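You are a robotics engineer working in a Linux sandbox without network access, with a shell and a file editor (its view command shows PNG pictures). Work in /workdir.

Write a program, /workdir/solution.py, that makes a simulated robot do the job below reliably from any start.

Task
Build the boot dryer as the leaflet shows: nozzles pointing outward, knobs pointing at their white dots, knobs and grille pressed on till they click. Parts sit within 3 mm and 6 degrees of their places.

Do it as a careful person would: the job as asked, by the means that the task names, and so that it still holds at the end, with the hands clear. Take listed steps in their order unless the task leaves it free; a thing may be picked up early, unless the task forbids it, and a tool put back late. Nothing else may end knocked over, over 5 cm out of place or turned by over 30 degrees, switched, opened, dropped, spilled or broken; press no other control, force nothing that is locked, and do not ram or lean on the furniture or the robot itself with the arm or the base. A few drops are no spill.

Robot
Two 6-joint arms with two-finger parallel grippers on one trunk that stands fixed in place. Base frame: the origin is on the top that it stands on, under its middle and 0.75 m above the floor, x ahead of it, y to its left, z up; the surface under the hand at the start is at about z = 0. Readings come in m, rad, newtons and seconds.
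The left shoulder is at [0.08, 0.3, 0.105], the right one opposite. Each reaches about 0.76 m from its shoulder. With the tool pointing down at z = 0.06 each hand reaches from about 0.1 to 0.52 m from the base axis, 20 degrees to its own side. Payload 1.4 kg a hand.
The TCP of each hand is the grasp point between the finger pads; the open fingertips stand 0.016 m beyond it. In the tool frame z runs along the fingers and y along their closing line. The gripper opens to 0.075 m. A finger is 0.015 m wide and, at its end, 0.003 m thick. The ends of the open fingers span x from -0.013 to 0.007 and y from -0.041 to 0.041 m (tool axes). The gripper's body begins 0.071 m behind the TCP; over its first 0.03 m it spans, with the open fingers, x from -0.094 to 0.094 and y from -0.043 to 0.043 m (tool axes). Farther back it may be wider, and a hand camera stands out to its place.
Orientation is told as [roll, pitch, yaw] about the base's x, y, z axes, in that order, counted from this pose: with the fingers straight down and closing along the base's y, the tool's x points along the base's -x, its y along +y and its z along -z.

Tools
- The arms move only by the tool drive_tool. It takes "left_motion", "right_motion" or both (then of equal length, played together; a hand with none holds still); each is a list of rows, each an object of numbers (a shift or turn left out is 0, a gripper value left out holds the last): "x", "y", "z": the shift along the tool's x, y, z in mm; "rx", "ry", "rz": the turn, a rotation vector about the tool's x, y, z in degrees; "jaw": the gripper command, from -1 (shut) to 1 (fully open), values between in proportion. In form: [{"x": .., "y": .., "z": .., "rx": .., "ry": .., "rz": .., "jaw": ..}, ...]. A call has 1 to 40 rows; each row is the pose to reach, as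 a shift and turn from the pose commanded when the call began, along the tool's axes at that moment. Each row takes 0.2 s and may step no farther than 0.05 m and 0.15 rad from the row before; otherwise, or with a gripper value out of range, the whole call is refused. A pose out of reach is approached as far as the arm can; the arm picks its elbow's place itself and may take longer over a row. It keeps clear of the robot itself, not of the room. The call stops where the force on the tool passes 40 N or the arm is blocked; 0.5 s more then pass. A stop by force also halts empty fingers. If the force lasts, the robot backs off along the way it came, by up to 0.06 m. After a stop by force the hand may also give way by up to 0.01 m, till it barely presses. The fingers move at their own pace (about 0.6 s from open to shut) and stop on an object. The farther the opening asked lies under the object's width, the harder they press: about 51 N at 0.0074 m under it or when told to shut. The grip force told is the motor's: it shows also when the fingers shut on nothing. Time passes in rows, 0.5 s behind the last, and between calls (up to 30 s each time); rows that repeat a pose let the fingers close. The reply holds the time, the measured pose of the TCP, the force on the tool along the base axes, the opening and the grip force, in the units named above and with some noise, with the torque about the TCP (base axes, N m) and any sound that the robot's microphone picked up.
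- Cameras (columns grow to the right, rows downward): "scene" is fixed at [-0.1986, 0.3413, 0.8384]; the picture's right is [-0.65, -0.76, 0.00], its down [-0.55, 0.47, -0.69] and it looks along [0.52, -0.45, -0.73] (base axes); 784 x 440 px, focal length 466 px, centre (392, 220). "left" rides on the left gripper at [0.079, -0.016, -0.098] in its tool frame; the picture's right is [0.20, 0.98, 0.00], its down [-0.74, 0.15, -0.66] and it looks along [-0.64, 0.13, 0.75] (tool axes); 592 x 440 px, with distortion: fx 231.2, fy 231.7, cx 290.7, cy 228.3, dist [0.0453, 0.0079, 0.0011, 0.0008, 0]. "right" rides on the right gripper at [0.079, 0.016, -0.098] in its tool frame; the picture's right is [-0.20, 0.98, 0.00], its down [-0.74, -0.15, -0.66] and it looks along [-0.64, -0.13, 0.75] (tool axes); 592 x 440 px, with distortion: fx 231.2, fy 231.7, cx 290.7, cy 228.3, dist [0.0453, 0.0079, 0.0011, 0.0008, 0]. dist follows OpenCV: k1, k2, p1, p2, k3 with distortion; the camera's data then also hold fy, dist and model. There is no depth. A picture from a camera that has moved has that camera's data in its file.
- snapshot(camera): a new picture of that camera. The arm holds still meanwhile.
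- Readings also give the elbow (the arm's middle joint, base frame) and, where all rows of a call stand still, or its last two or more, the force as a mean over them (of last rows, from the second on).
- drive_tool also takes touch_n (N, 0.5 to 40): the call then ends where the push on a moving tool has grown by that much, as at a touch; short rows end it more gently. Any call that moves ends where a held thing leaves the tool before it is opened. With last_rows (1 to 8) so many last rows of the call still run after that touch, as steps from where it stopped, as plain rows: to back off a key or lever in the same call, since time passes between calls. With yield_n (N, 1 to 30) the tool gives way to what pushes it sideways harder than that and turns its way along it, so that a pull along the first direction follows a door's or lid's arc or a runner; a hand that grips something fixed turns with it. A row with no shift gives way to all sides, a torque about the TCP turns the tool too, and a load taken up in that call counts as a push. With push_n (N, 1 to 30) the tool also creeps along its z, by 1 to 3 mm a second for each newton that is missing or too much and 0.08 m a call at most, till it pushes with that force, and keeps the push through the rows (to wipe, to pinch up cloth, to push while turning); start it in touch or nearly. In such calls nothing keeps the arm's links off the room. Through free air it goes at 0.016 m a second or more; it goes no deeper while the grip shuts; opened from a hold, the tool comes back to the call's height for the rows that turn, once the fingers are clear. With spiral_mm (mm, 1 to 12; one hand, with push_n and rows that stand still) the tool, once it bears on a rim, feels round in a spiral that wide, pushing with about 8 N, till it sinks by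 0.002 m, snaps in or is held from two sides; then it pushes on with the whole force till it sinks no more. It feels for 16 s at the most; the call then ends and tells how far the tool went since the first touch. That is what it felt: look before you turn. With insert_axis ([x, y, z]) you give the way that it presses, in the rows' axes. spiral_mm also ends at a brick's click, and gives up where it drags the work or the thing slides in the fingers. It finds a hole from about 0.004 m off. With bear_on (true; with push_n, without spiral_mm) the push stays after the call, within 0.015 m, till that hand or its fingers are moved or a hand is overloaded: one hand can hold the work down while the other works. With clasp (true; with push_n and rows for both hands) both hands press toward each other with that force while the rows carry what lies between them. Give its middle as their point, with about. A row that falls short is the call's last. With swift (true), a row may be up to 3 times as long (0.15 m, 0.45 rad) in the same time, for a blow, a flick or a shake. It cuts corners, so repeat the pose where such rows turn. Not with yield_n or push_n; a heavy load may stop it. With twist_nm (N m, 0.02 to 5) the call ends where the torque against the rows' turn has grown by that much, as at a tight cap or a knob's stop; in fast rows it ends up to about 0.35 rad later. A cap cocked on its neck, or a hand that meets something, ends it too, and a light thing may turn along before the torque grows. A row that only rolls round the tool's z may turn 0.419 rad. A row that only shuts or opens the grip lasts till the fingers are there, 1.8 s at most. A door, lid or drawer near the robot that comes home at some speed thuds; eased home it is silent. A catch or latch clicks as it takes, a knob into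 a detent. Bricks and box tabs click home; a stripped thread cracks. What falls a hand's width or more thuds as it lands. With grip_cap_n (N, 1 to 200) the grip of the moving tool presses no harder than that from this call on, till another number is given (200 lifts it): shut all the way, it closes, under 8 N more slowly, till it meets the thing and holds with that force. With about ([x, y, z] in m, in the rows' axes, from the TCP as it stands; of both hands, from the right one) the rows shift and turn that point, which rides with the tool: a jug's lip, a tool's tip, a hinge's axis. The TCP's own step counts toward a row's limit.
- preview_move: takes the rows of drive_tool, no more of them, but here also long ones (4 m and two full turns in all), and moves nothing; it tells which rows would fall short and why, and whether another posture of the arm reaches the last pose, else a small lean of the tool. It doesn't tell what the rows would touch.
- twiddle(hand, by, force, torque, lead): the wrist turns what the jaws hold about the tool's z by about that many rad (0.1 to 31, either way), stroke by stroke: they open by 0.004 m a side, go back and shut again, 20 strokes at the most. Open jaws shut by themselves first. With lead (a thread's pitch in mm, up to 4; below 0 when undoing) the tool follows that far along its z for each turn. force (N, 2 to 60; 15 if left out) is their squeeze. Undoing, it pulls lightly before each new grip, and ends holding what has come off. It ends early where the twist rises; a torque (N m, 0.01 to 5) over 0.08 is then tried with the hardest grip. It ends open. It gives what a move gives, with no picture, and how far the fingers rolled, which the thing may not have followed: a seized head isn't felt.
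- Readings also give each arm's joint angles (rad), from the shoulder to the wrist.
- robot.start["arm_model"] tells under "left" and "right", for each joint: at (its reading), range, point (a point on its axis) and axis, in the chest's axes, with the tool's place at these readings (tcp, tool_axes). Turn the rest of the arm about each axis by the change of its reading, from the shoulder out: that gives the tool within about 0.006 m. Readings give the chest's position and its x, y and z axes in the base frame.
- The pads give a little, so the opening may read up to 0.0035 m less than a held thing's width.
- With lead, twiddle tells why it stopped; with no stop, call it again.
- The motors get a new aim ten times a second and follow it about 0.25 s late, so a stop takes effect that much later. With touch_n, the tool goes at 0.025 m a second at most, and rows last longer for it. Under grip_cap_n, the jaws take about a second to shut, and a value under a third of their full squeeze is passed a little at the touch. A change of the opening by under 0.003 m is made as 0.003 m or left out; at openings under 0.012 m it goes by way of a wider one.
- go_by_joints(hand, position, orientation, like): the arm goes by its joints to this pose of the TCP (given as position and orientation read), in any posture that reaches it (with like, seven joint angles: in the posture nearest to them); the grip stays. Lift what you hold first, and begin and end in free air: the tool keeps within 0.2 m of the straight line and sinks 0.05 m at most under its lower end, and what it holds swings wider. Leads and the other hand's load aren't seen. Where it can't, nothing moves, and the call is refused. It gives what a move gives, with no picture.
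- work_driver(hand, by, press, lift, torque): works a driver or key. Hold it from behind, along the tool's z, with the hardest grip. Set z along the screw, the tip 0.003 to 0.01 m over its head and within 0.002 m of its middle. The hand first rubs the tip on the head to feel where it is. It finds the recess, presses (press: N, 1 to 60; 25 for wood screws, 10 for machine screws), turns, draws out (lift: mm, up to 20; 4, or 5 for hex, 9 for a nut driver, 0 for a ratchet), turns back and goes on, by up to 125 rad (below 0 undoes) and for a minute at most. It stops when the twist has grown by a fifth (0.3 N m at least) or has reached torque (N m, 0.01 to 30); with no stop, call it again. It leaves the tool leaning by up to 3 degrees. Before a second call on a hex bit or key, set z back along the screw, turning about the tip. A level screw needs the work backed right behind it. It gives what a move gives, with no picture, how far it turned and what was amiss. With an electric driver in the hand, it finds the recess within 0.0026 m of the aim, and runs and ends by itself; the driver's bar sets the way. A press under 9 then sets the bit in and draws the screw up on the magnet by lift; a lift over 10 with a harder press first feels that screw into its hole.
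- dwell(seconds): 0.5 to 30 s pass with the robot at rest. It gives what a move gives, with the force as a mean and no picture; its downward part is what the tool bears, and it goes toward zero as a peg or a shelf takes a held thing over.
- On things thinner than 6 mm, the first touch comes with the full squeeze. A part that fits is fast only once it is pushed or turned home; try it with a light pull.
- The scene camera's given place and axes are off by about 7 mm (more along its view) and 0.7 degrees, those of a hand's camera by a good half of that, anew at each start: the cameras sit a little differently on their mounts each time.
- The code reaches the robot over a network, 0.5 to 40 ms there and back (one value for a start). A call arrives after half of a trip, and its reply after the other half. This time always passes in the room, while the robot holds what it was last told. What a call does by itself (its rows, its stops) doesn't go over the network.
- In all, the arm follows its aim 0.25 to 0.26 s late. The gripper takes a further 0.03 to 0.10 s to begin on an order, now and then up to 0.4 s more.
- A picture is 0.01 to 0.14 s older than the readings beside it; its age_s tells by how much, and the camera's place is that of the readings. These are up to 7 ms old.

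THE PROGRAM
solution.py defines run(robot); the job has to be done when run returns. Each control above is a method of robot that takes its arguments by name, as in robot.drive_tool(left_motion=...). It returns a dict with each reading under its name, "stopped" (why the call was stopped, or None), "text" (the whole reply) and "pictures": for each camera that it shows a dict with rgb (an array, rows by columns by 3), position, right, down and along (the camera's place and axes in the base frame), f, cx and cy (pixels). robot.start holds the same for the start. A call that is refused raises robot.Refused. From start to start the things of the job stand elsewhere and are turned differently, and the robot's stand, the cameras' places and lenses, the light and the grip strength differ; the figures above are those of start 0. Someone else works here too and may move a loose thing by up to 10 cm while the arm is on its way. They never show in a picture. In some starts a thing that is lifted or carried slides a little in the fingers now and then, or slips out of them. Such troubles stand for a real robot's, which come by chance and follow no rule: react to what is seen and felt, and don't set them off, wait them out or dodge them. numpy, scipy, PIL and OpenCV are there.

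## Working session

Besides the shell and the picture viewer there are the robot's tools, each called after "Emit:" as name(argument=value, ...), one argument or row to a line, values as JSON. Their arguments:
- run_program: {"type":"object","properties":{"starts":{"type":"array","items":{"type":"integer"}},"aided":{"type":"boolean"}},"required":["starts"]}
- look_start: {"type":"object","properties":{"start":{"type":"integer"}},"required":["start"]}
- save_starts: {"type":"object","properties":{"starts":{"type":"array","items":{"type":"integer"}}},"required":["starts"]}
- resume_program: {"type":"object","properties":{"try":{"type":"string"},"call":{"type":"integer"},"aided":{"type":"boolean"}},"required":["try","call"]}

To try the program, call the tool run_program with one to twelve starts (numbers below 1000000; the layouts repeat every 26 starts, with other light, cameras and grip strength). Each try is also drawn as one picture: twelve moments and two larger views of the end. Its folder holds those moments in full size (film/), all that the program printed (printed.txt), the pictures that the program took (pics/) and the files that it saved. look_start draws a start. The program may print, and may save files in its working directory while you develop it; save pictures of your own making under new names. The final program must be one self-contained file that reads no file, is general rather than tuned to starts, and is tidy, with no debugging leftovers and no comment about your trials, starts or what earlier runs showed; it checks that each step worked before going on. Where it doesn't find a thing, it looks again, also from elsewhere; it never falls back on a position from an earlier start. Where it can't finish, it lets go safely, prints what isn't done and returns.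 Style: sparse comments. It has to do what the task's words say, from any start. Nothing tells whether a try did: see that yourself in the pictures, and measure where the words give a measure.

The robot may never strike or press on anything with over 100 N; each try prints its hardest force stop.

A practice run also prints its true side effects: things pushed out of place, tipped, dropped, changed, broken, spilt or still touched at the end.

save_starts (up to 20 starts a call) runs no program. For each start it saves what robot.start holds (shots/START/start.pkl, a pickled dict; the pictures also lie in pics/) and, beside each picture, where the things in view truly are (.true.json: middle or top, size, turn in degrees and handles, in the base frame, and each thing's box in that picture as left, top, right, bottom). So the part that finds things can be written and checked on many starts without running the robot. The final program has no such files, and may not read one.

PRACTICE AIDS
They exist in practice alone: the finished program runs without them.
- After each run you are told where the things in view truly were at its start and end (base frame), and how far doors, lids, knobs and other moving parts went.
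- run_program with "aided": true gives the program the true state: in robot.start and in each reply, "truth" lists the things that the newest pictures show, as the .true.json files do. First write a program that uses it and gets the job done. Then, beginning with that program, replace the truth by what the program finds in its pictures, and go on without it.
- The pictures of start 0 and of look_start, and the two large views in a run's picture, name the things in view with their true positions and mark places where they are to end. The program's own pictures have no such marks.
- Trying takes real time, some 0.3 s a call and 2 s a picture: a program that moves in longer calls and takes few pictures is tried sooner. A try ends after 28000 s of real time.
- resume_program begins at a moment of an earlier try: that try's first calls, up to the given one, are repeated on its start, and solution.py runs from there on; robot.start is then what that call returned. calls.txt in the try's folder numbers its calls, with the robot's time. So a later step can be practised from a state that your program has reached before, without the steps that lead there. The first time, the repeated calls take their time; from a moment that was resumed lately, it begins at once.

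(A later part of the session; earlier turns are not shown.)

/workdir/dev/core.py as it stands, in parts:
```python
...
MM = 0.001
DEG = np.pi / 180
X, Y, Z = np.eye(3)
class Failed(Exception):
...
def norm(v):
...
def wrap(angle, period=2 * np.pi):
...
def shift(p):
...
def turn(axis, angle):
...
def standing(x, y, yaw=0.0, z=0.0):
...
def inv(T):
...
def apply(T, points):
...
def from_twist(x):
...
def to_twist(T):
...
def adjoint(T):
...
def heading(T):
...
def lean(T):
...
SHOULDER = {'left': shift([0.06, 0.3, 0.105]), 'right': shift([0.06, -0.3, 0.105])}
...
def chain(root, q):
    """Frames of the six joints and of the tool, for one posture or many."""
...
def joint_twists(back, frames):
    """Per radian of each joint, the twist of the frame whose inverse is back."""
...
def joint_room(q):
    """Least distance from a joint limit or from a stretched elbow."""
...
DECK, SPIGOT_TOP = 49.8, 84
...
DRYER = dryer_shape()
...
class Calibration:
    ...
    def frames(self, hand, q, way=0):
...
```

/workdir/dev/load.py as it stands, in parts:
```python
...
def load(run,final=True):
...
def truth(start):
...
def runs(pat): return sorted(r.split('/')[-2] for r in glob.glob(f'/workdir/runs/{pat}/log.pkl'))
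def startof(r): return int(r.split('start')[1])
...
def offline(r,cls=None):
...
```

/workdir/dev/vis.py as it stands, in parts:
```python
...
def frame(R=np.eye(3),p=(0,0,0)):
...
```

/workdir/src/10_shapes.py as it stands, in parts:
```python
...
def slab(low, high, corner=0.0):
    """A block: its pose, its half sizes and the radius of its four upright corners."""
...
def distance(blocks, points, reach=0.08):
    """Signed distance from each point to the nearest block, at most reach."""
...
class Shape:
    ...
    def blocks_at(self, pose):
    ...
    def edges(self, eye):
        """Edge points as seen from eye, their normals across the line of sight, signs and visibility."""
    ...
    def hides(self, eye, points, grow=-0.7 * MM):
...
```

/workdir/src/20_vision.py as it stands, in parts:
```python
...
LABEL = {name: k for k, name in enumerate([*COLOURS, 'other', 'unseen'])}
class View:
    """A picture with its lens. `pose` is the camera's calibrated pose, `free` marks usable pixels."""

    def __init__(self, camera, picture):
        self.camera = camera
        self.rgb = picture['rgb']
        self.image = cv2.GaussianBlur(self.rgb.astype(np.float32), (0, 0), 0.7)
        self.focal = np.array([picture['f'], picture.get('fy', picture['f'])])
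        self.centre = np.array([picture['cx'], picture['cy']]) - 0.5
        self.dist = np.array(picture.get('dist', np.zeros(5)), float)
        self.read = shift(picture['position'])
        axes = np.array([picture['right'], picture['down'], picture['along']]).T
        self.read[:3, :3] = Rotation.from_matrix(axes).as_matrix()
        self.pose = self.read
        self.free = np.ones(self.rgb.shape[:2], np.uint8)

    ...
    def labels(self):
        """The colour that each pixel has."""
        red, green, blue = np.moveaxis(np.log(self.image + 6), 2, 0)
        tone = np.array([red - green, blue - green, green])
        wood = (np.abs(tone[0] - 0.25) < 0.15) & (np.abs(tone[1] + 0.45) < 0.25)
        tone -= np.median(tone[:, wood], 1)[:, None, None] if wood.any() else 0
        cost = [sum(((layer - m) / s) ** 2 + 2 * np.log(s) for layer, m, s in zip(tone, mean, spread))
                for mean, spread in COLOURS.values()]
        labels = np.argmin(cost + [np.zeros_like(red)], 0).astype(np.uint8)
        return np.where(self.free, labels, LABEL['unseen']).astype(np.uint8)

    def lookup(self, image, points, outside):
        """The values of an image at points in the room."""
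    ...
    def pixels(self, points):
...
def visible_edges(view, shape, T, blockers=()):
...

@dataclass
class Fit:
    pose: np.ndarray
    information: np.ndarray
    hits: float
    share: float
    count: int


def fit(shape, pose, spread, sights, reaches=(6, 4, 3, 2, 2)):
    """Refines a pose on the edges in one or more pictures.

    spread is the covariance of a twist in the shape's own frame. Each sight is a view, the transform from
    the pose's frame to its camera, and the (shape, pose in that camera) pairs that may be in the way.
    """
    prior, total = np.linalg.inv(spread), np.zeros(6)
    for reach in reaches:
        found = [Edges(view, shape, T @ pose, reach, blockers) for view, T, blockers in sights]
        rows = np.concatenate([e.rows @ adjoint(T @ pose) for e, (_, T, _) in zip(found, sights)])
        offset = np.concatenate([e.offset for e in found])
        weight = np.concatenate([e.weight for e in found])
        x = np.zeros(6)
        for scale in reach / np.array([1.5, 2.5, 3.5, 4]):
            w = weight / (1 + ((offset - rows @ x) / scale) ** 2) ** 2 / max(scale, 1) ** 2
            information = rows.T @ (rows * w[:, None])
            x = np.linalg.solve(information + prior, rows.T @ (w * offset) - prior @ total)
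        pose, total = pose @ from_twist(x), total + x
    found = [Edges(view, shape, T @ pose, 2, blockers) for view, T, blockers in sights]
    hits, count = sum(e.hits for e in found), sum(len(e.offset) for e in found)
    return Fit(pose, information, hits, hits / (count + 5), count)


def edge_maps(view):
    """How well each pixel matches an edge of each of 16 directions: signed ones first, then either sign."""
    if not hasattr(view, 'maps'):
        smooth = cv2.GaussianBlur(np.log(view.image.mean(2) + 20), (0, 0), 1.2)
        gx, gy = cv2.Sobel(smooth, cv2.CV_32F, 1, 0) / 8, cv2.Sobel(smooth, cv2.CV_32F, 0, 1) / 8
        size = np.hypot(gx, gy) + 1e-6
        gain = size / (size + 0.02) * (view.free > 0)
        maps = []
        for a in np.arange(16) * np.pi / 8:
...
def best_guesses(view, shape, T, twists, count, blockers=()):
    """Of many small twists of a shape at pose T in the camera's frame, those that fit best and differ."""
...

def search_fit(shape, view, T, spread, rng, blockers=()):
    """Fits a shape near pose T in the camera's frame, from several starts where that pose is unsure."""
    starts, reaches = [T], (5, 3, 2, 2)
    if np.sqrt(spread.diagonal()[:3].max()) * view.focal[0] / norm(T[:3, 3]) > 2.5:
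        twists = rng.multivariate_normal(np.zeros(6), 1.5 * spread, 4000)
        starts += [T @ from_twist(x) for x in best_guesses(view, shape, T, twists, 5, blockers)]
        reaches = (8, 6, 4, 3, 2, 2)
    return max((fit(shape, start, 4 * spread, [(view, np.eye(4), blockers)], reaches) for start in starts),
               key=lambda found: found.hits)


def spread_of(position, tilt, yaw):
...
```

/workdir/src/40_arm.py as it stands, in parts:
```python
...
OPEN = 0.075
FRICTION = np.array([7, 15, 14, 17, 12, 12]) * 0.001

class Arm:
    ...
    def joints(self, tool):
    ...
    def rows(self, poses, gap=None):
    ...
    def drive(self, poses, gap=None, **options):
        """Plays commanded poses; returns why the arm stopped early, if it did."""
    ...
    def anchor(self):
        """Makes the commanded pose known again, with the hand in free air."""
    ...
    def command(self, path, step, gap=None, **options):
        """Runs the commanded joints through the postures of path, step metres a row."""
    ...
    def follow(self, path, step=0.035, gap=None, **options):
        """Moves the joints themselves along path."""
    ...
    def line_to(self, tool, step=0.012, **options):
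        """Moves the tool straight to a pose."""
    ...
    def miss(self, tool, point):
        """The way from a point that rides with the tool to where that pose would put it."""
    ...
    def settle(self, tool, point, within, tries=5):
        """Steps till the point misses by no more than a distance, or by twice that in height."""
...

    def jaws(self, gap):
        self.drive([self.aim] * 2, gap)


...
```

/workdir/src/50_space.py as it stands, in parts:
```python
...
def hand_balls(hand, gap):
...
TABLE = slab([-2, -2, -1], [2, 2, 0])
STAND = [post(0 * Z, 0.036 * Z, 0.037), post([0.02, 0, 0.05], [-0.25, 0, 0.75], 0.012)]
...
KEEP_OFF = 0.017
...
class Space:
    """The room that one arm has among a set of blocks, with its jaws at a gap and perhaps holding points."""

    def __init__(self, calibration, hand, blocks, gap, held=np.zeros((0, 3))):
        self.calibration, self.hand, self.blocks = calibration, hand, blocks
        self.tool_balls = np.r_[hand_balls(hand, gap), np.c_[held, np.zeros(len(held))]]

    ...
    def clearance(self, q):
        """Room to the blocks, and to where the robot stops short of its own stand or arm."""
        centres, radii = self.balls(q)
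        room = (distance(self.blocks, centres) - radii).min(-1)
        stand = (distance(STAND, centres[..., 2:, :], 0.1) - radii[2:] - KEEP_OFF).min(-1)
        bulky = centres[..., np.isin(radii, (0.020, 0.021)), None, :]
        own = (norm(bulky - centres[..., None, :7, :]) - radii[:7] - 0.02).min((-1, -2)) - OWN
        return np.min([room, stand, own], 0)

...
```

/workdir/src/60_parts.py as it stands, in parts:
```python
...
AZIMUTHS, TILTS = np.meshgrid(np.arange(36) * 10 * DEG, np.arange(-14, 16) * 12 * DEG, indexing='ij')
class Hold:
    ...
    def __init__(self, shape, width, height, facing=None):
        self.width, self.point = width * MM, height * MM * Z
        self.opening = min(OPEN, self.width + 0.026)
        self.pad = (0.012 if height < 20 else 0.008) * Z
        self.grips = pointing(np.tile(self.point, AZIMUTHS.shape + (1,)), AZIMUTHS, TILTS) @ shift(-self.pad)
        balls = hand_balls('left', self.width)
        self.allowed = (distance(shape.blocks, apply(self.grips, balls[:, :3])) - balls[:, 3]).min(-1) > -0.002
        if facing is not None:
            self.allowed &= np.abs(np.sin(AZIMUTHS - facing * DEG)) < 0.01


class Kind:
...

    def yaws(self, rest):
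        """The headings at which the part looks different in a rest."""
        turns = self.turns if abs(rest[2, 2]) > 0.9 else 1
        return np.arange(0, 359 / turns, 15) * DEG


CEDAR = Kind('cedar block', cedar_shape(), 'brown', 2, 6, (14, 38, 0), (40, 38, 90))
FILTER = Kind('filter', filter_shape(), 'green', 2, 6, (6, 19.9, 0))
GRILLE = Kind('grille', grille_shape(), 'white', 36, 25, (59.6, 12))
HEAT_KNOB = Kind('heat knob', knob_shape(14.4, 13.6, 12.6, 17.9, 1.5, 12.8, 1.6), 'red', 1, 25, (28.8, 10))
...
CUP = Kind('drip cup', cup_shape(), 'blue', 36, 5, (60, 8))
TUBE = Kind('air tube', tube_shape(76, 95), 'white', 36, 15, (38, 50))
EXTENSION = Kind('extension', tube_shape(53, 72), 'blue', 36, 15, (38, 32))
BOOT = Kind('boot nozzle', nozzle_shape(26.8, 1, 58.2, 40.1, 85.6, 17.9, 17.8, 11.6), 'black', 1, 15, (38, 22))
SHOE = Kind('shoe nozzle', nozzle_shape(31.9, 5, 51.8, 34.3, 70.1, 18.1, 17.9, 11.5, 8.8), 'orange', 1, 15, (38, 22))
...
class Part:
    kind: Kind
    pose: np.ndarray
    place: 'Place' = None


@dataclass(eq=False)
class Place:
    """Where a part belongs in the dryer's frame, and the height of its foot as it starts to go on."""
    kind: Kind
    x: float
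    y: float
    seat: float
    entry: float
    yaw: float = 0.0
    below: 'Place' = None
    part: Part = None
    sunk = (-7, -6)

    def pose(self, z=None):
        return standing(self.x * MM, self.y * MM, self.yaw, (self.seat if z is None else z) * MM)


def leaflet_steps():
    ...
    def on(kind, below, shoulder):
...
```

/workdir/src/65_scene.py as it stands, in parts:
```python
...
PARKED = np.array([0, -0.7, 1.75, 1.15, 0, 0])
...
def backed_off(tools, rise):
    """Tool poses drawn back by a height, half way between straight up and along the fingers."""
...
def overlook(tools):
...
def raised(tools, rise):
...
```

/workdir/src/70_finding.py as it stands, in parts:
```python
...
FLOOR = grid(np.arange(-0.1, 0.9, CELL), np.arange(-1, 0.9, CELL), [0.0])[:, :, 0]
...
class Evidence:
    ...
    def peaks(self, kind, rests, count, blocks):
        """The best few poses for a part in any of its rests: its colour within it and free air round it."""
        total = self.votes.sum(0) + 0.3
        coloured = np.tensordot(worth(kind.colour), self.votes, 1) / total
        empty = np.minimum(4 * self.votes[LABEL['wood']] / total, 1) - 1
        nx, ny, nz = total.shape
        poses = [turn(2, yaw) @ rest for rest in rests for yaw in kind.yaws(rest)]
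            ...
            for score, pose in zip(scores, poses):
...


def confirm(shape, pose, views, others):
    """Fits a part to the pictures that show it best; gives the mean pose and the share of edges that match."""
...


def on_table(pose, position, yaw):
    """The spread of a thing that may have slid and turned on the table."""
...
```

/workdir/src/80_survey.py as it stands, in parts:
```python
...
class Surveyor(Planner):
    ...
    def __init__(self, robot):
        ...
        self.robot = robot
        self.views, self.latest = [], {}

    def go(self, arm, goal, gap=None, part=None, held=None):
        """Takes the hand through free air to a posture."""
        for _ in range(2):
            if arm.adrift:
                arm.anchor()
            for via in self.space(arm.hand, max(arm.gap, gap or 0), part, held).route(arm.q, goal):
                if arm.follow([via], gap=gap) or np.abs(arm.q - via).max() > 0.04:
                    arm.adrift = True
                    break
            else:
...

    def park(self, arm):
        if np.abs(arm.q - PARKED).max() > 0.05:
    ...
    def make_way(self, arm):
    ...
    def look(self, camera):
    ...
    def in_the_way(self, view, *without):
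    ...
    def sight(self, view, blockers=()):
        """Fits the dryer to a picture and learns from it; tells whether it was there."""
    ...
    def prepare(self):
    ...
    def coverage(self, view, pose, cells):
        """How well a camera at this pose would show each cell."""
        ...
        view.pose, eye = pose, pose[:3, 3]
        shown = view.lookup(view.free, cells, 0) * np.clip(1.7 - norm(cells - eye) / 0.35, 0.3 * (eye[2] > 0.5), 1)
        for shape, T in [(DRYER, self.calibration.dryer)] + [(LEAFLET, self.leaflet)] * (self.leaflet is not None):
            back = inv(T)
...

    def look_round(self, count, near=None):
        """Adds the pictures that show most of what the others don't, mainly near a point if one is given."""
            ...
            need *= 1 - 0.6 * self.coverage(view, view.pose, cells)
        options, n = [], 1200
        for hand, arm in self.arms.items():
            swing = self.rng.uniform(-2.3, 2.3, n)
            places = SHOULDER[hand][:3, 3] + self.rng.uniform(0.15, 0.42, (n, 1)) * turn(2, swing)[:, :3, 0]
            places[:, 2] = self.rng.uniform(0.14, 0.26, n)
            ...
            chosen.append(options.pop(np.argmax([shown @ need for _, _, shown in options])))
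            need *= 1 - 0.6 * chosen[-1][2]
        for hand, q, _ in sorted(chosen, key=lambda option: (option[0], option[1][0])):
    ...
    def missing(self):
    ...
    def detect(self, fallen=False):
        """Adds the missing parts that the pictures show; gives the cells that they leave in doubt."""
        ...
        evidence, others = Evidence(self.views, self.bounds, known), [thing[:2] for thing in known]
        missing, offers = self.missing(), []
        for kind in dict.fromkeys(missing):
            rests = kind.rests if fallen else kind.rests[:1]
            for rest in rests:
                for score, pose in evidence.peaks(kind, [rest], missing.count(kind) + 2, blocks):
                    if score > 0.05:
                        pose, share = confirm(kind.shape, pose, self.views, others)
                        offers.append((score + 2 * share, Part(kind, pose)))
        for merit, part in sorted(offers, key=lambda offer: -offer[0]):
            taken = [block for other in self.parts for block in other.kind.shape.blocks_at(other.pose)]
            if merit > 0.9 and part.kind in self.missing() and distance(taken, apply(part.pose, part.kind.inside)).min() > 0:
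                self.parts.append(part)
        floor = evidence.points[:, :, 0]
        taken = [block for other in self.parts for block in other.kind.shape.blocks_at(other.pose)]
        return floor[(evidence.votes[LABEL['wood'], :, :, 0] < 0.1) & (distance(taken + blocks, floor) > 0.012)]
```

```bash
cd /workdir
python3 - <<'E'
s=open('src/20_vision.py').read()
s=s.replace('''        self.image = cv2.GaussianBlur(self.rgb.astype(np.float32), (0, 0), 0.7)
''','''        self.plain = cv2.GaussianBlur(self.rgb.astype(np.float32), (0, 0), 0.7)
        self.image = 2.5 * self.plain - 1.5 * self.plain.mean(2, keepdims=True)
''').replace("np.log(self.image + 6)","np.log(self.plain + 6)")
s=s.replace('''"""A picture with its lens. `pose` is the camera's calibrated pose, `free` marks usable pixels."""''','''"""A picture with its lens: `image` has heightened colours, `free` marks usable pixels, `pose` is calibrated."""''')
s=s.replace('''def search_fit(shape, view, T, spread, rng, blockers=()):
    """Fits a shape near pose T in the camera's frame, from several starts where that pose is unsure."""
    starts, reaches = [T], (5, 3, 2, 2)
    if np.sqrt(spread.diagonal()[:3].max()) * view.focal[0] / norm(T[:3, 3]) > 2.5:
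        twists = rng.multivariate_normal(np.zeros(6), 1.5 * spread, 4000)
        starts += [T @ from_twist(x) for x in best_guesses(view, shape, T, twists, 5, blockers)]
        reaches = (8, 6, 4, 3, 2, 2)
    return max((fit(shape, start, 4 * spread, [(view, np.eye(4), blockers)], reaches) for start in starts),
               key=lambda found: found.hits)
''','''def search_fit(shape, view, T, spread, rng, blockers=()):
    """Fits a shape near pose T in the camera's frame, from several starts where that pose is unsure."""
    starts, reaches = [T], [(5, 3, 2, 2)]
    if np.sqrt(spread.diagonal()[:3].max()) * view.focal[0] / norm(T[:3, 3]) > 2:
        twists = rng.multivariate_normal(np.zeros(6), 1.5 * spread, 4000)
        starts += [T @ from_twist(x) for x in best_guesses(view, shape, T, twists, 5, blockers)]
        reaches = [(8, 6, 4, 3, 2, 2), (4, 3, 2, 2)]
    return max((fit(shape, start, 4 * spread, [(view, np.eye(4), blockers)], reach)
                for start in starts for reach in reaches), key=lambda found: found.hits)
''')
open('src/20_vision.py','w').write(s)

s=open('src/70_finding.py').read()
s=s.replace("empty = np.minimum(4 * self.votes[LABEL['wood']] / total, 1) - 1","empty = np.minimum((4 * self.votes[LABEL['wood']] + 0.3) / total - 1, 0)")
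a=s.index("def confirm("); b=s.index("def on_table(")
s=s[:a]+'''def shown_share(view, shape, T, blockers):
    """The share of a shape's edges that nothing hides and that lie in the picture."""
    eye = inv(T)[:3, 3]
    points, _, _, shown = shape.edges(eye)
    return len(visible_edges(view, shape, T, blockers)[0]) / (1 + (~shape.hides(eye, points[shown])).sum())


def confirm(shape, poses, views, others):
    """The best of some poses, fitted to the pictures that show it largest, and the share of edges that match."""
    middle, sights = apply(poses[0], shape.middle[None]), []
    for view in sorted(views, key=lambda view: norm(middle[0] - view.pose[:3, 3]) / view.focal[0]):
        if len(sights) < 4 and view.lookup(view.free, middle, 0)[0]:
            blockers = [(other, inv(view.pose) @ there) for other, there in others]
            if shown_share(view, shape, inv(view.pose) @ poses[0], blockers) > 0.35:
                sights.append((view, inv(view.pose), blockers))
    if not sights:
        return poses[0], 0
    trials = [[fit(shape, pose, on_table(pose, 0.004, 0.15), [sight], (6, 4, 3, 2)) for sight in sights] for pose in poses]
    fits = max(trials, key=lambda fits: sum(found.hits for found in fits))
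    twist = np.average([to_twist(inv(fits[0].pose) @ found.pose) for found in fits], 0,
                       [found.hits * found.share ** 2 + 1e-6 for found in fits])
    return fits[0].pose @ from_twist(twist), np.mean(sorted(found.share for found in fits)[-2:])


'''+s[b:]
open('src/70_finding.py','w').write(s)

s=open('src/60_parts.py').read()
s=s.replace("    sunk = (-7, -6)\n","")
s=s.replace('''    def yaws(self, rest):
        """The headings at which the part looks different in a rest."""
        turns = self.turns if abs(rest[2, 2]) > 0.9 else 1
        return np.arange(0, 359 / turns, 15) * DEG
''','''    def yaws(self, rest):
        """The headings at which the part looks different in a rest."""
        turns = self.turns if abs(rest[2, 2]) > 0.9 else 1
        return np.arange(0, 359 / turns, 15) * DEG

    def spun(self, pose):
        """A pose turned about the part's own axis, in steps through all its different looks."""
        return pose @ turn(2, self.yaws(np.eye(4)))
''')
s=s.replace('''    place: 'Place' = None

''','''    place: 'Place' = None

    @property
    def blocks(self):
        return self.kind.shape.blocks_at(self.pose)

''',1)
s=s.replace("'white', 36, 15, (38, 50)","'white', 36, 6, (38, 50)").replace("'blue', 36, 15, (38, 32)","'blue', 36, 6, (38, 32)").replace("1, 15, (38, 22)","1, 4, (38, 22)")
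s=s.replace('''    part: Part = None

''','''    part: Part = None
    tries: int = 0

''')
open('src/60_parts.py','w').write(s)

s=open('src/40_arm.py').read()
s=s.replace('''    def jaws(self, gap):''','''    def press(self, point, force):
        """Bears straight down with a point that rides with the tool, then lets up; tells what was heard."""
        *frames, tool = self.calibration.frames(self.hand, self.q)
        at = shift(apply(tool, point[None])[0])
        torque = -force * joint_twists(inv(at), frames)[2]
        lead = torque / STIFFNESS + FRICTION * np.clip(torque / 0.2 / STIFFNESS / FRICTION, -1, 1)
        self.command([self.q + lead], 0.006)
        heard = self.reply['text']
        self.command([self.q], 0.012)
        return heard + self.reply['text']

    def reaches(self, tools):
        """Whether the robot would let the hand go through these poses."""
        poses = chain(SHOULDER[self.hand], self.joints(np.array(tools)))[-1]
        return np.isfinite(poses).all() and 'fall short' not in self.robot.preview_move(**self.rows(poses))['text']

    def jaws(self, gap):''').replace("FRICTION = np","STIFFNESS = np.array([80, 80, 80, 10, 10, 10])\nFRICTION = np",1)
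open('src/40_arm.py','w').write(s)

s=open('src/65_scene.py').read()
a=s.index("@dataclass\nclass Move")
s=s[:a]+'''@dataclass
class Move:
    """One carry of a part: the arm, its grip, and the pose to reach, on the table or in the dryer's frame."""
    score: float
    part: Part
    hand: str
    hold: Hold
    grip: np.ndarray
    target: np.ndarray
    place: Place = None
    held: np.ndarray = None


class Planner:
    """Knows what stands where, and chooses grips that have room both at the start and at the goal."""

    def __init__(self, calibration, arms):
        self.calibration, self.arms = calibration, arms
        self.parts, self.room, self.leaflet = [], {}, None
        self.banned = {hand: [] for hand in arms}
        self.keep_off = KEEP_OFF
        self.rng = np.random.default_rng(0)

    def blocks(self, hand, without=(), other_parked=True):
        """Everything but the table and the dryer."""
        other = next(arm for arm in self.arms.values() if arm.hand != hand)
        centres, radii = Space(self.calibration, other.hand, [], OPEN).balls(PARKED if other_parked else other.q)
        blocks = [slab(centre - r, centre + r, r) for centre, r in zip(centres, radii) if r > 0.01]
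        return sum([part.blocks for part in self.parts if part not in without] + list(self.room.values()), blocks)

    def space(self, hand, gap, part=None, held=None):
        """The free space of a hand that holds part at pose held in the tool frame, or nothing."""
        probes = np.zeros((0, 3)) if held is None else apply(held, part.kind.shape.probes())
        blocks = self.blocks(hand, [part], False) + DRYER.blocks_at(self.calibration.dryer) + [TABLE]
        return Space(self.calibration, hand, blocks, gap, probes)

    def rate(self, hand, gap, blocks, floor, stages, wanted):
        """The least room, among blocks and to the joints' limits, over the stages of each wanted tool path."""
        balls, tools = hand_balls(hand, gap), stages[0]
        wanted = wanted & ((apply(tools, balls[:, :3])[..., 2] - balls[:, 3]).min(-1) > floor + 0.001)
        for tool in self.banned[hand]:
            wanted &= norm((tools - tool)[..., :3, :].reshape(wanted.shape + (-1,)) * np.tile([1, 1, 1, 15], 3)) > 0.5
        space = Space(self.calibration, hand, blocks, gap, keep_off=self.keep_off)
        q = [self.calibration.joints(hand, tools[wanted]) for tools in stages]
        room = np.min([(joint_room(stage) - 0.035) / 8 for stage in q], 0)
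        for stage in q:
            room[room > 0] = np.minimum(room[room > 0], space.clearance(stage[room > 0]))
        score = np.full(wanted.shape, -1.0)
        score[wanted] = room
        return score

    def rate_on_table(self, hand, hold, tools, wanted, *without):
        blocks = self.blocks(hand, without) + DRYER.blocks_at(self.calibration.dryer)
        stages = [tools, backed_off(tools, 0.025), backed_off(tools, 0.05), overlook(tools), raised(tools, 0.04)]
        return self.rate(hand, hold.opening, blocks, 0, stages, wanted & (tools[..., 2, 2] < -0.4))

    def rate_take(self, hand, hold, part, *without):
        return self.rate_on_table(hand, hold, part.pose @ hold.grips, hold.allowed, part, *without)

    def rate_on_dryer(self, hand, hold, tools, wanted, place, *without):
        dryer, depth = self.calibration.dryer, (place.entry - place.seat) * MM
        blocks = self.blocks(hand, [*without, place.below and place.below.part])
        blocks += [block for block in DRYER.blocks_at(dryer)[2:] if norm((block[0] - dryer @ place.pose())[:2, 3]) > MM]
        stages = [tools, raised(tools, depth), raised(tools, depth + 0.025), backed_off(tools, 0.025),
                  backed_off(tools, 0.05)]
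        return self.rate(hand, hold.parting, blocks, DECK * MM, stages, wanted)

    def rate_give(self, hand, hold, place):
        """Scores of the grips at a place, each for the best of the part's equal yaws, and those yaws."""
        tools = self.calibration.dryer @ place.pose() @ hold.grips
        score = self.rate_on_dryer(hand, hold, tools, hold.allowed & (TILTS > -0.3), place)
        steps = np.arange(0, 36, 36 // place.kind.turns)
        rolled = np.array([np.roll(score, -k, 0) for k in steps])
        return rolled.max(0), steps[rolled.argmax(0)] * 10 * DEG

    @staticmethod
    def merit(take, give):
        """Favours room at both ends and upright fingers."""
        least = np.minimum(take, give)
        merit = least.clip(None, 0.015) + 0.2 * (take + give) - 0.008 * np.abs(TILTS - 12 * DEG)
        return np.where(least > 0.002, merit + 0.05, -1)

    def direct(self, parts, places):
        """Pairs the parts with the places; gives the easiest move of the best pairing, or None."""
        moves = {}
        for hand, hold in itertools.product(self.arms, places[0].kind.holds):
            takes = {part: self.rate_take(hand, hold, part) for part in parts}
            for place in places if any(take.max() > 0 for take in takes.values()) else ():
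                give, yaws = self.rate_give(hand, hold, place)
                for part, take in takes.items():
                    merit = self.merit(take, give)
                    k = np.unravel_index(merit.argmax(), merit.shape)
                    move = Move(merit[k], part, hand, hold, hold.grips[k], place.pose() @ turn(2, yaws[k]), place)
                    if move.score > moves.get((part, place), SimpleNamespace(score=0)).score:
                        moves[part, place] = move
        pairings = [[moves[pair] for pair in zip(parts, order) if pair in moves] for order in itertools.permutations(places)]
        return best_of(max(pairings, key=lambda pairing: sum(move.score for move in pairing)))

    def free_spots(self, part, count):
        """Upright poses on the table with room all round."""
        size = np.abs(part.kind.shape.corners[:, :2]).max()
        spots = self.rng.uniform(self.bounds[0] + [0.1, 0.07, 0.012], self.bounds[1] - [0.1, 0.07, -0.012], (4000, 3))
        blocks = self.blocks('left', [part]) + STAND + DRYER.blocks_at(self.calibration.dryer)
        spots = spots[distance(blocks, spots, 0.1) > size + 0.025][:count]
        return shift(spots * [1, 1, 0]) @ turn(2, self.rng.uniform(-np.pi, np.pi, len(spots)))

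    def at_spots(self, hand, hold, score, spots, part):
        """For each spot the best of some grips that have this score elsewhere, and the room at both ends."""
        merit = self.merit(score, score).ravel()
        good = np.flatnonzero(merit > 0)
        if not len(good) or not len(spots):
            return np.full(len(spots), -1.0), spots
        good = good[np.argsort(self.rng.uniform(0, 0.01, len(good)) - merit[good])[:12]]
        grips = hold.grips.reshape(-1, 4, 4)[good]
        there = self.rate_on_table(hand, hold, spots[:, None] @ grips, np.ones((len(spots), len(good)), bool), part)
        both = np.minimum(there, score.ravel()[good]) + 0.1 * there
        return both.max(1), grips[both.argmax(1)]

    def relay(self, part, places, spots=None):
        """The best move of a part to a free spot from which it can go straight to one of the places, if any."""
        options = list(itertools.product(self.arms, part.kind.holds))
        takes = [self.rate_take(hand, hold, part) for hand, hold in options]
        if np.max(takes) < 0.002:
            return None
        spots = self.free_spots(part, 500) if spots is None else spots
        gives = [np.max([self.rate_give(hand, hold, place)[0] for place in places], 0) for hand, hold in options]
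        onward = np.max([self.at_spots(*option, give, spots, part)[0] for option, give in zip(options, gives)], 0)
        spots, onward, moves = spots[onward > 0.005], onward[onward > 0.005], []
        for (hand, hold), take in zip(options, takes) if len(spots) else ():
            score, grips = self.at_spots(hand, hold, take, spots, part)
            way = norm(spots[:, :3, 3] - part.pose[:3, 3])
            score = np.where(score > 0.002, np.minimum(score, onward) + 0.3 * (score + onward) + 0.01 * (1.5 - way), -1)
            moves.append(Move(score.max(), part, hand, hold, grips[score.argmax()], spots[score.argmax()]))
        return best_of(moves)

    def unblock(self, part, places):
        """The best move of a neighbour that keeps the fingers from a part; places are all those still open."""
        near = [other for other in self.parts
                if other is not part and not other.place and norm((other.pose - part.pose)[:3, 3]) < 0.17]
        options = list(itertools.product(self.arms, part.kind.holds))
        for count in (1, 2):
            for group in itertools.combinations(near, count):
                if max(self.rate_take(*option, part, *group).max() for option in options) > 0.004:
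                    for other in group:
                        spots = self.free_spots(other, 700)
                        spots = spots[norm(spots[:, :3, 3] - part.pose[:3, 3]) > 0.18]
                        move = self.relay(other, [place for place in places if place.kind is other.kind], spots)
                        if move:
                            return move
        return None

    def choose(self, places, later):
        """The next move toward filling one of these places."""
        groups = [([part for part in self.parts if part.kind is kind and not part.place],
                   [place for place in places if place.kind is kind]) for kind in dict.fromkeys(p.kind for p in places)]
        for self.keep_off in (KEEP_OFF, KEEP_OFF - 0.012):
            for parts, open_places in groups:
                move = (self.direct(parts, open_places) or best_of(self.relay(part, open_places) for part in parts)
                        or best_of(self.unblock(part, later) for part in parts))
                if move:
                    return move
        return None


def best_of(moves):
    return max((move for move in moves if move and move.score > 0), key=lambda move: move.score, default=None)
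'''
open('src/65_scene.py','w').write(s)
s=open('src/60_parts.py').read()
s=s.replace("self.opening = min(OPEN, self.width + 0.026)","self.opening, self.parting = min(OPEN, self.width + 0.026), min(OPEN, self.width + 0.014)")
open('src/60_parts.py','w').write(s)
s=open('src/50_space.py').read()
s=s.replace('''held=np.zeros((0, 3))):
        self.calibration, self.hand, self.blocks = calibration, hand, blocks''','''held=np.zeros((0, 3)), keep_off=KEEP_OFF):
        self.calibration, self.hand, self.blocks, self.keep_off = calibration, hand, blocks, keep_off''').replace("- radii[2:] - KEEP_OFF)","- radii[2:] - self.keep_off)")
open('src/50_space.py','w').write(s)

s=open('src/80_survey.py').read()
s=s.replace("        self.views, self.latest = [], {}\n","        self.views, self.latest, self.lost_at = [], {}, None\n")
s=s.replace('''                if arm.follow([via], gap=gap) or np.abs(arm.q - via).max() > 0.04:
                    arm.adrift = True
                    break''','''                stopped = arm.follow([via], gap=gap)
                if part:
                    self.feel(arm, part)
                if stopped or np.abs(arm.q - via).max() > 0.04:
                    arm.adrift = True
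                    break''')
s=s.replace('''        """Takes the hand through free air to a posture."""
''','''        """Takes the hand through free air to a posture."""
        if np.isnan(goal).any():
            raise Failed('a pose is out of reach')
''')
s=s.replace('''    def park(self, arm):''','''    def feel(self, arm, part):
        """Makes sure that a part is still between the fingers."""
        if arm.gap < 0.002:
            self.lose(part, arm.tool[:3, 3])
            raise Failed(f'the {part.kind.name} slipped out of the fingers')

    def lose(self, part, near):
        self.parts.remove(part)
        self.lost_at = near * [1, 1, 0]
        if part.place:
            part.place.part = None

    def park(self, arm):''')
s=s.replace("        shown = view.lookup(view.free, cells, 0) * np.clip(1.7 - norm(cells - eye) / 0.35, 0.3 * (eye[2] > 0.5), 1)\n",
"        away = norm(cells - eye)\n        shown = view.lookup(view.free, cells, 0) * np.clip(1.7 - away / 0.35, 0.3 * (eye[2] > 0.5), 1) * eye[2] / away\n")
a=s.index("    def look_round"); b=s.index("        options, n = [], 1200")
s=s[:a]+'''    def look_round(self, count, near=None, doubtful=()):
        """Adds the pictures that show most of what the others don't: near a point, or of doubtful cells."""
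        cells = FLOOR[::4, ::4].reshape(-1, 3)
        cells = cells[((cells > self.bounds[0]) & (cells < self.bounds[1]))[:, :2].all(1) & (distance(STAND, cells) > 0.02)]
        need = np.clip(0.7 + 8 * cells[:, 0], 0.1, 1) if near is None else 0.01 + np.exp(-(norm(cells - near) / 0.15) ** 2)
        for view in self.views:
            need *= 1 - 0.7 * self.coverage(view, view.pose, cells + 0.008 * Z)
        if len(doubtful):
            cells, need = np.r_[cells, doubtful[::12]], np.r_[need, np.full(len(doubtful[::12]), need.max() / 2)]
        cells = cells + 0.008 * Z
'''+s[b:]
s=s.replace("need *= 1 - 0.6 * chosen[-1][2]","need *= 1 - 0.7 * chosen[-1][2]").replace("self.rng.uniform(0.15, 0.42, (n, 1))","self.rng.uniform(0.15, 0.5, (n, 1))")
a=s.index("        missing, offers = self.missing(), []")
s=s[:a]+'''        missing, offers = self.missing(), []
        for kind in dict.fromkeys(missing):
            for rest in kind.rests if fallen else kind.rests[:1]:
                for score, pose in evidence.peaks(kind, [rest], missing.count(kind) + 2, blocks):
                    if score > 0.05:
                        pose, share = confirm(kind.shape, [pose], self.views, others)
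                        offers.append((score + 2 * share, Part(kind, pose)))
        for merit, part in sorted(offers, key=lambda offer: -offer[0]):
            taken = [block for other in self.parts for block in other.blocks]
            if merit > 0.9 and part.kind in self.missing() and distance(taken, apply(part.pose, part.kind.inside)).min() > 0:
                if part.kind.turns < 36 and lean(part.pose) < 0.3:
                    part.pose = confirm(part.kind.shape, part.kind.spun(part.pose), self.views, others)[0]
                self.parts.append(part)
        floor = evidence.points[:, :, 0] * [1, 1, 0]
        blocks += [block for part in self.parts for block in part.blocks]
        return floor[(evidence.votes[LABEL['wood'], :, :, 0] < 0.1) & (distance(blocks, floor) > 0.015)]

    def search(self):
        """Looks until all parts are found, keeping the hands above any that aren't."""
        near, self.lost_at = self.lost_at, None
        self.room['unknown'] = [slab([-1, -1, 0], [1, 1, 0.1])]
        try:
            self.look_round(*((10,) if near is None else (2, near)))
            for attempt in range(5):
                doubtful = self.detect(near is not None or attempt > 2)
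                if not self.missing() or attempt == 4:
                    break
                self.look_round(3, near if attempt < 1 else None, doubtful)
        finally:
            self.views = []
            del self.room['unknown']
'''
open('src/80_survey.py','w').write(s)
E
cat > src/90_builder.py <<'E'


# ---------------------------------------------------------------- building

class Builder(Surveyor):
    def __init__(self, robot):
        super().__init__(robot)
        self.steps = leaflet_steps()

    def measure(self, view, part, spread, carried=(), any_yaw=False):
        """A part's pose as a picture shows it, or None."""
        shape, back = part.kind.shape, inv(view.pose)
        blockers = self.in_the_way(view, part) + [(DRYER, back @ self.calibration.dryer), *carried]
        found = search_fit(shape, view, back @ part.pose, spread, self.rng, blockers)
        for T in part.kind.spun(found.pose)[1:] if any_yaw else ():
            other = fit(shape, T, 4 * spread, [(view, np.eye(4), blockers)], (6, 4, 3, 2, 2))
            found = other if other.hits > 1.08 * found.hits else found
        pose = view.pose @ found.pose
        return pose if found.share > 0.3 and found.count > 12 and self.wood_share(view, part, pose) < 0.4 else None

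    @staticmethod
    def wood_share(view, part, pose):
        return np.mean(view.lookup(view.labels, apply(pose, part.kind.inside), LABEL['unseen']) == LABEL['wood'])

    def review(self, view, target):
        """Brings the loose parts round a target up to date, and notes any that have gone."""
        for part in [part for part in self.parts if not part.place and part is not target]:
            T = inv(view.pose) @ part.pose
            if norm(T[:3, 3]) < 0.45 and shown_share(view, part.kind.shape, T, self.in_the_way(view, part)) > 0.7:
                if self.wood_share(view, part, part.pose) > 0.9:
                    self.lose(part, part.pose[:3, 3])
                elif norm((part.pose - target.pose)[:3, 3]) < 0.13:
                    pose = self.measure(view, part, on_table(part.pose, 0.003, 0.05))
                    part.pose = part.pose if pose is None else pose

    def measure_held(self, view, move):
        """Finds how the part lies in the fingers, where it may have slid or swung round the pinch."""
        mount, shape = inv(self.calibration.mount(move.hand)), move.part.kind.shape
        A = adjoint(inv(move.held) @ shift(move.hold.pad))
        best = None
        for scale in (1, 4):
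            spread = A @ np.diag(np.array([1.5 * scale, 0.6, 1.5 * scale, 8, 30 * scale, 8]) * MM) ** 2 @ A.T
            spread += spread_of(0, 0, 0.02)
            found = search_fit(shape, view, mount @ move.held, spread, self.rng)
            best = found if best is None or found.hits > 1.15 * best.hits else best
        if best.share > 0.25:
            move.held = inv(mount) @ best.pose
        return best.share > 0.25

    def ban(self, arm, tool, why):
        self.banned[arm.hand].append(tool)
        raise Failed(why)

    def approach(self, arm, move):
        """Brings the open fingers round the part; tells whether the plan still holds for what is seen."""
        part, hold = move.part, move.hold
        planned = part.pose
        self.go(arm, arm.joints(overlook(planned @ move.grip)), hold.opening)
        for close in (False, True):
            view = self.look(arm.hand)
            pose = self.measure(view, part, on_table(part.pose, 0.002 if close else 0.005, 0.06), any_yaw=not close)
            if pose is None:
                self.lose(part, part.pose[:3, 3])
                arm.line_to(overlook(planned @ move.grip))
                return False
            part.pose = pose
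            tool = pose @ move.grip
            if not close:
                self.review(view, part)
                if self.lost_at is not None or norm(to_twist(inv(planned) @ pose)[3:]) > 12 * DEG:
                    return False
                if self.rate_on_table(arm.hand, hold, tool[None], np.ones(1, bool), part)[0] < 0.0005:
                    return False
                if not arm.reaches([backed_off(tool, 0.03), backed_off(tool, 0.01), tool]):
                    self.ban(arm, tool, 'the hand would come too near the robot')
                arm.line_to(backed_off(tool, 0.035))
        arm.line_to(backed_off(tool, 0.018))
        arm.settle(backed_off(tool, 0.016), hold.pad, 0.0015, 2)
        arm.line_to(backed_off(tool, 0.002), 0.008)
        arm.settle(tool, hold.pad, 0.001, 3)
        if norm(arm.miss(tool, hold.pad)) > 0.004:
            arm.adrift = True
            arm.line_to(backed_off(arm.tool, 0.05))
            self.ban(arm, tool, 'the fingers did not get round the part')
        return True

    def grasp(self, arm, move):
        part, hold = move.part, move.hold
        move.held = inv(arm.tool) @ part.pose
        move.held[1, 3] -= apply(move.held, hold.point[None])[0, 1]
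        arm.jaws(0)
        if not -0.005 < arm.gap - hold.width < 0.003 or arm.gap < 0.002:
            arm.jaws(hold.opening)
            arm.line_to(overlook(arm.tool))
            raise Failed(f'the grip on the {part.kind.name} missed')

    def lift(self, arm, move, height=0.04):
        arm.line_to(raised(arm.tool, height))
        self.feel(arm, move.part)
        self.measure_held(self.look(arm.hand), move)

    def let_go(self, arm, move):
        move.part.pose = arm.tool @ move.held
        arm.jaws(move.hold.parting)
        move.held = None
        arm.line_to(backed_off(arm.tool, 0.05))
        return self.look(arm.hand)

    def put_down(self, arm, move):
        part = move.part
        self.go(arm, arm.joints(raised(move.target, 0.04) @ inv(move.held)), None, part, move.held)
        self.measure_held(self.look(arm.hand), move)
        tool = move.target @ inv(move.held)
        arm.line_to(raised(tool, 0.004))
        arm.settle(raised(tool, 0.002), move.held[:3, 3], 0.002, 2)
        self.feel(arm, part)
        arm.press(move.held[:3, 3], 4)
        pose = self.measure(self.let_go(arm, move), part, on_table(move.target, 0.004, 0.06) + spread_of(0.001, 0.02, 0))
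        if pose is None:
            self.lose(part, move.target[:3, 3])
        else:
            part.pose = standing(*pose[:2, 3], heading(pose))

    def put_away(self, arm, move):
        """Sets down a part that could not be brought where it was meant to go."""
        spots = self.free_spots(move.part, 1500)
        room = self.rate_on_table(arm.hand, move.hold, spots @ inv(move.held), np.ones(len(spots), bool), move.part)
        if room.max() < 0:
            raise Failed(f'there is no room to set down the {move.part.kind.name}')
        move.target = spots[np.argmax(room.clip(None, 0.015) - 0.01 * norm(spots[:, :3, 3] - arm.tool[:3, 3]))]
        self.put_down(arm, move)

    def goal(self, view, move, carried=()):
        """The part's seat, as this picture shows the dryer and the stack that it goes on."""
        below = move.place.below
        self.sight(view, self.in_the_way(view, move.part) + list(carried))
        goal = self.calibration.dryer @ move.target
        if below and below.kind in (TUBE, EXTENSION):
            part = below.part
            pose = self.measure(view, part, spread_of([0.0012, 0.0012, 0.001], 0.006, 0.001), carried)
            if pose is not None:
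                goal[:3, 3] = apply(pose, (move.place.seat - below.seat) * MM * Z[None])[0]
        return goal

    def line_up(self, arm, move):
        """Brings the part's foot to just over its place; gives the tool's pose for any height of the foot."""
        place, part = move.place, move.part
        goal = self.calibration.dryer @ move.target

        def tool(height):
            return raised(goal, (height - place.seat) * MM) @ inv(move.held)

        arm.line_to(tool(place.entry + 10))
        for _ in range(3):
            self.feel(arm, part)
            view = self.look(arm.hand)
            self.measure_held(view, move)
            part.pose = arm.tool @ move.held
            goal = self.goal(view, move)
            off = to_twist(inv(part.pose) @ goal)
            if norm(off[:2]) < 0.004 and norm(off[3:]) < 3 * DEG:
                break
            arm.line_to(tool(place.entry + 10))
        if self.rate_on_dryer(arm.hand, move.hold, tool(place.seat)[None], np.ones(1, bool), place, part)[0] < -0.003:
            raise Failed(f'the {part.kind.name} has shifted too far in the fingers')
        arm.line_to(tool(place.entry + 5), 0.006)
        arm.settle(tool(place.entry + 4), move.held[:3, 3], 0.0008, 3)
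        arm.settle(tool(place.entry + 2.5), move.held[:3, 3], 0.0005, 4)
        return tool

    def slide_on(self, arm, move, tool, feel_round):
        """Lowers the part on to its seat and presses it home; tells whether it got there."""
        place, foot = move.place, move.held[:3, 3]

        def height():
            return place.seat - arm.miss(tool(place.seat), foot)[2] / MM

        arm.line_to(tool(max(place.entry - 7, place.seat)), 0.003)
        if height() > place.entry - 3:
            arm.press(foot, 8)
        if height() > place.entry - 3 and feel_round:
            arm.drive([arm.aim] * 2, push_n=8, spiral_mm=4, insert_axis=(-arm.read[2, :3]).tolist())
        if height() > place.entry - 3 and place.kind.push < 20:
            return False
        arm.line_to(tool(place.seat), 0.005)
        if place.kind.push > 20:
            return any('click' in arm.press(foot, force) for force in (15, 25, 34)) or height() < place.seat + 1
        arm.press(foot, place.kind.push)
        return height() < place.seat + 3

    def put_on(self, arm, move):
        place, part = move.place, move.part
        seated = self.calibration.dryer @ move.target @ inv(move.held)
        over = raised(seated, (place.entry - place.seat + 25) * MM)
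        self.go(arm, arm.joints(over), None, part, move.held)
        if not arm.reaches([raised(seated, 0.02), seated]):
            self.ban(arm, seated, 'the hand would come too near the robot')
        for attempt in range(4):
            tool = self.line_up(arm, move)
            home = self.slide_on(arm, move, tool, attempt > 0)
            self.feel(arm, part)
            if home:
                break
            arm.line_to(raised(arm.tool, tool(place.entry + 14)[2, 3] - arm.tool[2, 3]), 0.006)
            if arm.adrift:
                arm.anchor()
        else:
            self.ban(arm, seated, f'the {part.kind.name} does not go on')
        part.place, place.part = place, part
        place.tries += 1

    def inspect(self, view, move):
        """How far the part is off its place, as a twist, or None where it isn't seen there."""
        self.sight(view, self.in_the_way(view))
        part, goal = move.part, self.calibration.dryer @ move.target
        part.pose = goal
        pose = self.measure(view, part, spread_of([0.0015, 0.0015, 0.002], 0.015, 0.05))
        if pose is None:
            return None
        part.pose = pose
        return to_twist(inv(goal) @ pose)

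    def carry(self, move):
        arm = self.arms[move.hand]
        self.make_way(arm)
        if not self.approach(arm, move):
            return
        self.grasp(arm, move)
        try:
            self.lift(arm, move)
            if not move.place:
                return self.put_down(arm, move)
            self.put_on(arm, move)
        except Failed:
            if move.held is not None and move.part in self.parts:
                self.put_away(arm, move)
            raise
        self.inspect(self.let_go(arm, move), move)

    def open_places(self):
        return [place for step in self.steps for place in step if not place.part]

    def build(self):
        self.prepare()
        self.search()
        for step in self.steps:
            problem = None
            for _ in range(8 + 4 * len(step)):
                places = [place for place in step if not place.part]
                if not places:
                    break
                try:
                    if self.lost_at is not None:
                        self.search()
                    move = self.choose(places, self.open_places())
                    if move:
                        self.carry(move)
                        continue
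                except Failed as failure:
                    problem = failure
                    continue
                raise Failed(f'no {places[0].kind.name} is to be had')
            else:
                raise problem or Failed('it takes too many tries')


def run(robot):
    builder = Builder(robot)
    try:
        builder.build()
    except Failed as failure:
        print('Stopped because', failure)
    for arm in builder.arms.values():
        builder.park(arm)
    for place in builder.open_places():
        print('Not fitted:', place.kind.name)
E
python3 build.py; cat > dev/t14.py <<'E'
from load import *
import time
for r in runs(sys.argv[1]):
    s,d=offline(r,Builder); D,tr=truth(startof(r)); G=d['dryer']@inv(D); t=time.time()
    cells=s.detect(); bad=[]
    for k,P in tr:
        e=min([(norm((G@P)[:2,3]-p.pose[:2,3]),p) for p in s.parts if p.kind is k]+[(1,None)],key=lambda x:x[0])
        if e[0]>0.012: bad.append((k.name,round(e[0]*1000))); s.parts.append(Part(k,G@P)) if k in s.missing() else 0
        elif k.turns<36 and abs(wrap(heading(G@P)-heading(e[1].pose),2*np.pi/k.turns))>8*DEG: bad.append((k.name,'yaw',round(wrap(heading(G@P)-heading(e[1].pose),2*np.pi/k.turns)/DEG)))
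    out=f'{r} {bad} {time.time()-t:.0f}s:'; t=time.time()
    for step in s.steps:
        for _ in range(12):
            places=[p for p in step if not p.part]
            if not places: break
            m=s.choose(places,s.open_places())
            if not m:
                out+=' NONE:'+places[0].kind.name+str([(p.pose[:2,3]*1000).round() for p in s.parts if p.kind is places[0].kind and not p.place]); p=[p for p in s.parts if p.kind is places[0].kind and not p.place][0]; m=Move(0,p,'x',None,np.eye(4),places[0].pose(),places[0])
            else: out+=f" {m.part.kind.name[:2]}{m.hand[0].upper()}{'' if m.place else '>'}{round(180-lean(m.grip)/DEG)}{'!' if s.keep_off<KEEP_OFF else ''}"+(f'({(m.score-.05)*1000:.0f})' if m.place and m.score<0.058 else '')
            if m.place: m.part.place=m.place; m.place.part=m.part; m.part.pose=s.calibration.dryer@m.target
            else: m.part.pose=m.target
    print(out,f'{time.time()-t:.0f}s',flush=True)
E
cd dev; (python3 t14.py '01[12]*[0-5]' > ../v/o1.txt 2>&1 &); python3 t14.py '01[12]*[6-9]'; sleep 20; cat ../v/o1.txt
```

```text
1947 lines
011_start18 [] 8s: ceR36 fiL12 grL12 heR24 tiR12 drR12 drL12 drL12 drL24 aiL12 aiL36 aiR36 aiR48 exL36 exL24 boL>36 boL48 NONE:boot nozzle[array([ 361., -405.])] shL24 shR48 7s
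012_start27 [] 8s: ceL36 fiL12 grL12 heR24 tiR0 drL12 drR24 drR24 drR24 aiL12 aiR12 aiL24 aiR>0 aiR24 exL36 exR24 boL48 boR>48 boR48 shR36 shL36 8s
012_start36 [('extension', 753)] 8s: ceR12 NONE:filter[array([159., 306.])] grL24 heR12 tiR0 drL12 drL24 drR24 drR12 aiL24 aiL36 aiL48 aiR60 exR24 exL48 boR48 NONE:boot nozzle[array([270., 353.])] shL24 shR>36 shL48 6s
012_start38 [] 8s: ceR24 fiR12 grR12 heR24 tiR12 drR12 drR12 drL12(7) drL36(5) aiR12 aiL24 aiR24 aiR48 exR24 exR48 boR48 shL>36 NONE:boot nozzle[array([368., 229.])] shL36 NONE:shoe nozzle[array([ 350., -515.])] 7s
012_start39 [('cedar block', 'yaw', 8)] 7s: ceR24 fiR12 grR24 heR12 tiR12 drR12 drR24 drR24 drL24 aiR12 aiR24 aiL36 aiR24 exR48 exR48 boR>36 boR48 shR>48 NONE:boot nozzle[array([487., 151.])] shR36 NONE:shoe nozzle[array([ 430., -498.])] 11s
011_start0 [] 8s: fiR12 NONE:cedar block[array([ 129., -261.])] grR12 heR0 tiR12 drR12 drR12 drR36 drL36 aiR12 aiL36 aiR36 aiR36 exR24 exL48(6) boL>12 boR48 NONE:boot nozzle[array([ 369., -738.])] shL48 NONE:shoe nozzle[array([ 497., -502.])] 7s
012_start31 [('air tube', 72)] 7s: ceR>12 ceL24 fiL12 grL12 heR24(6) tiR24 drL12 drL24 drR24 drR12 aiL12 aiL24 aiL24 aiL24 exL36 exR48 boR48 NONE:boot nozzle[array([506., 468.])] shL36 shL>12 shR48 8s
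012_start34 [] 8s: ceR24 fiR24 grR12 heR12 tiR12 drR12 drR12 drR24 drL24 aiR24 aiR24 aiL36 aiR48 exR24 exL48 boR48 shR>48 NONE:boot nozzle[array([385., 150.])] shR36 NONE:shoe nozzle[array([ 336., -449.])] 10s
012_start35 [] 7s: ceR36 fiR12 grR24 heR12 tiR12 drR12 drR12 drR12 drR24 aiR12 aiR24 aiL36 aiR48 exR24 exR48 boL>24 boR48 shR>36 NONE:boot nozzle[array([ 351., -649.])] shL48 NONE:shoe nozzle[array([319., 121.])] 10s
012_start41 [] 7s: fiL24 NONE:cedar block[array([ -33., -279.])] grL0 heR24 tiR0 drR12 drR12 drL12 drL0(7) aiL12 aiR12 aiR12 aiL36 exR>0 exR24 NONE:extension[array([140., 314.])] boL48 boR>0 boR48 shL24 shR24 12s
```

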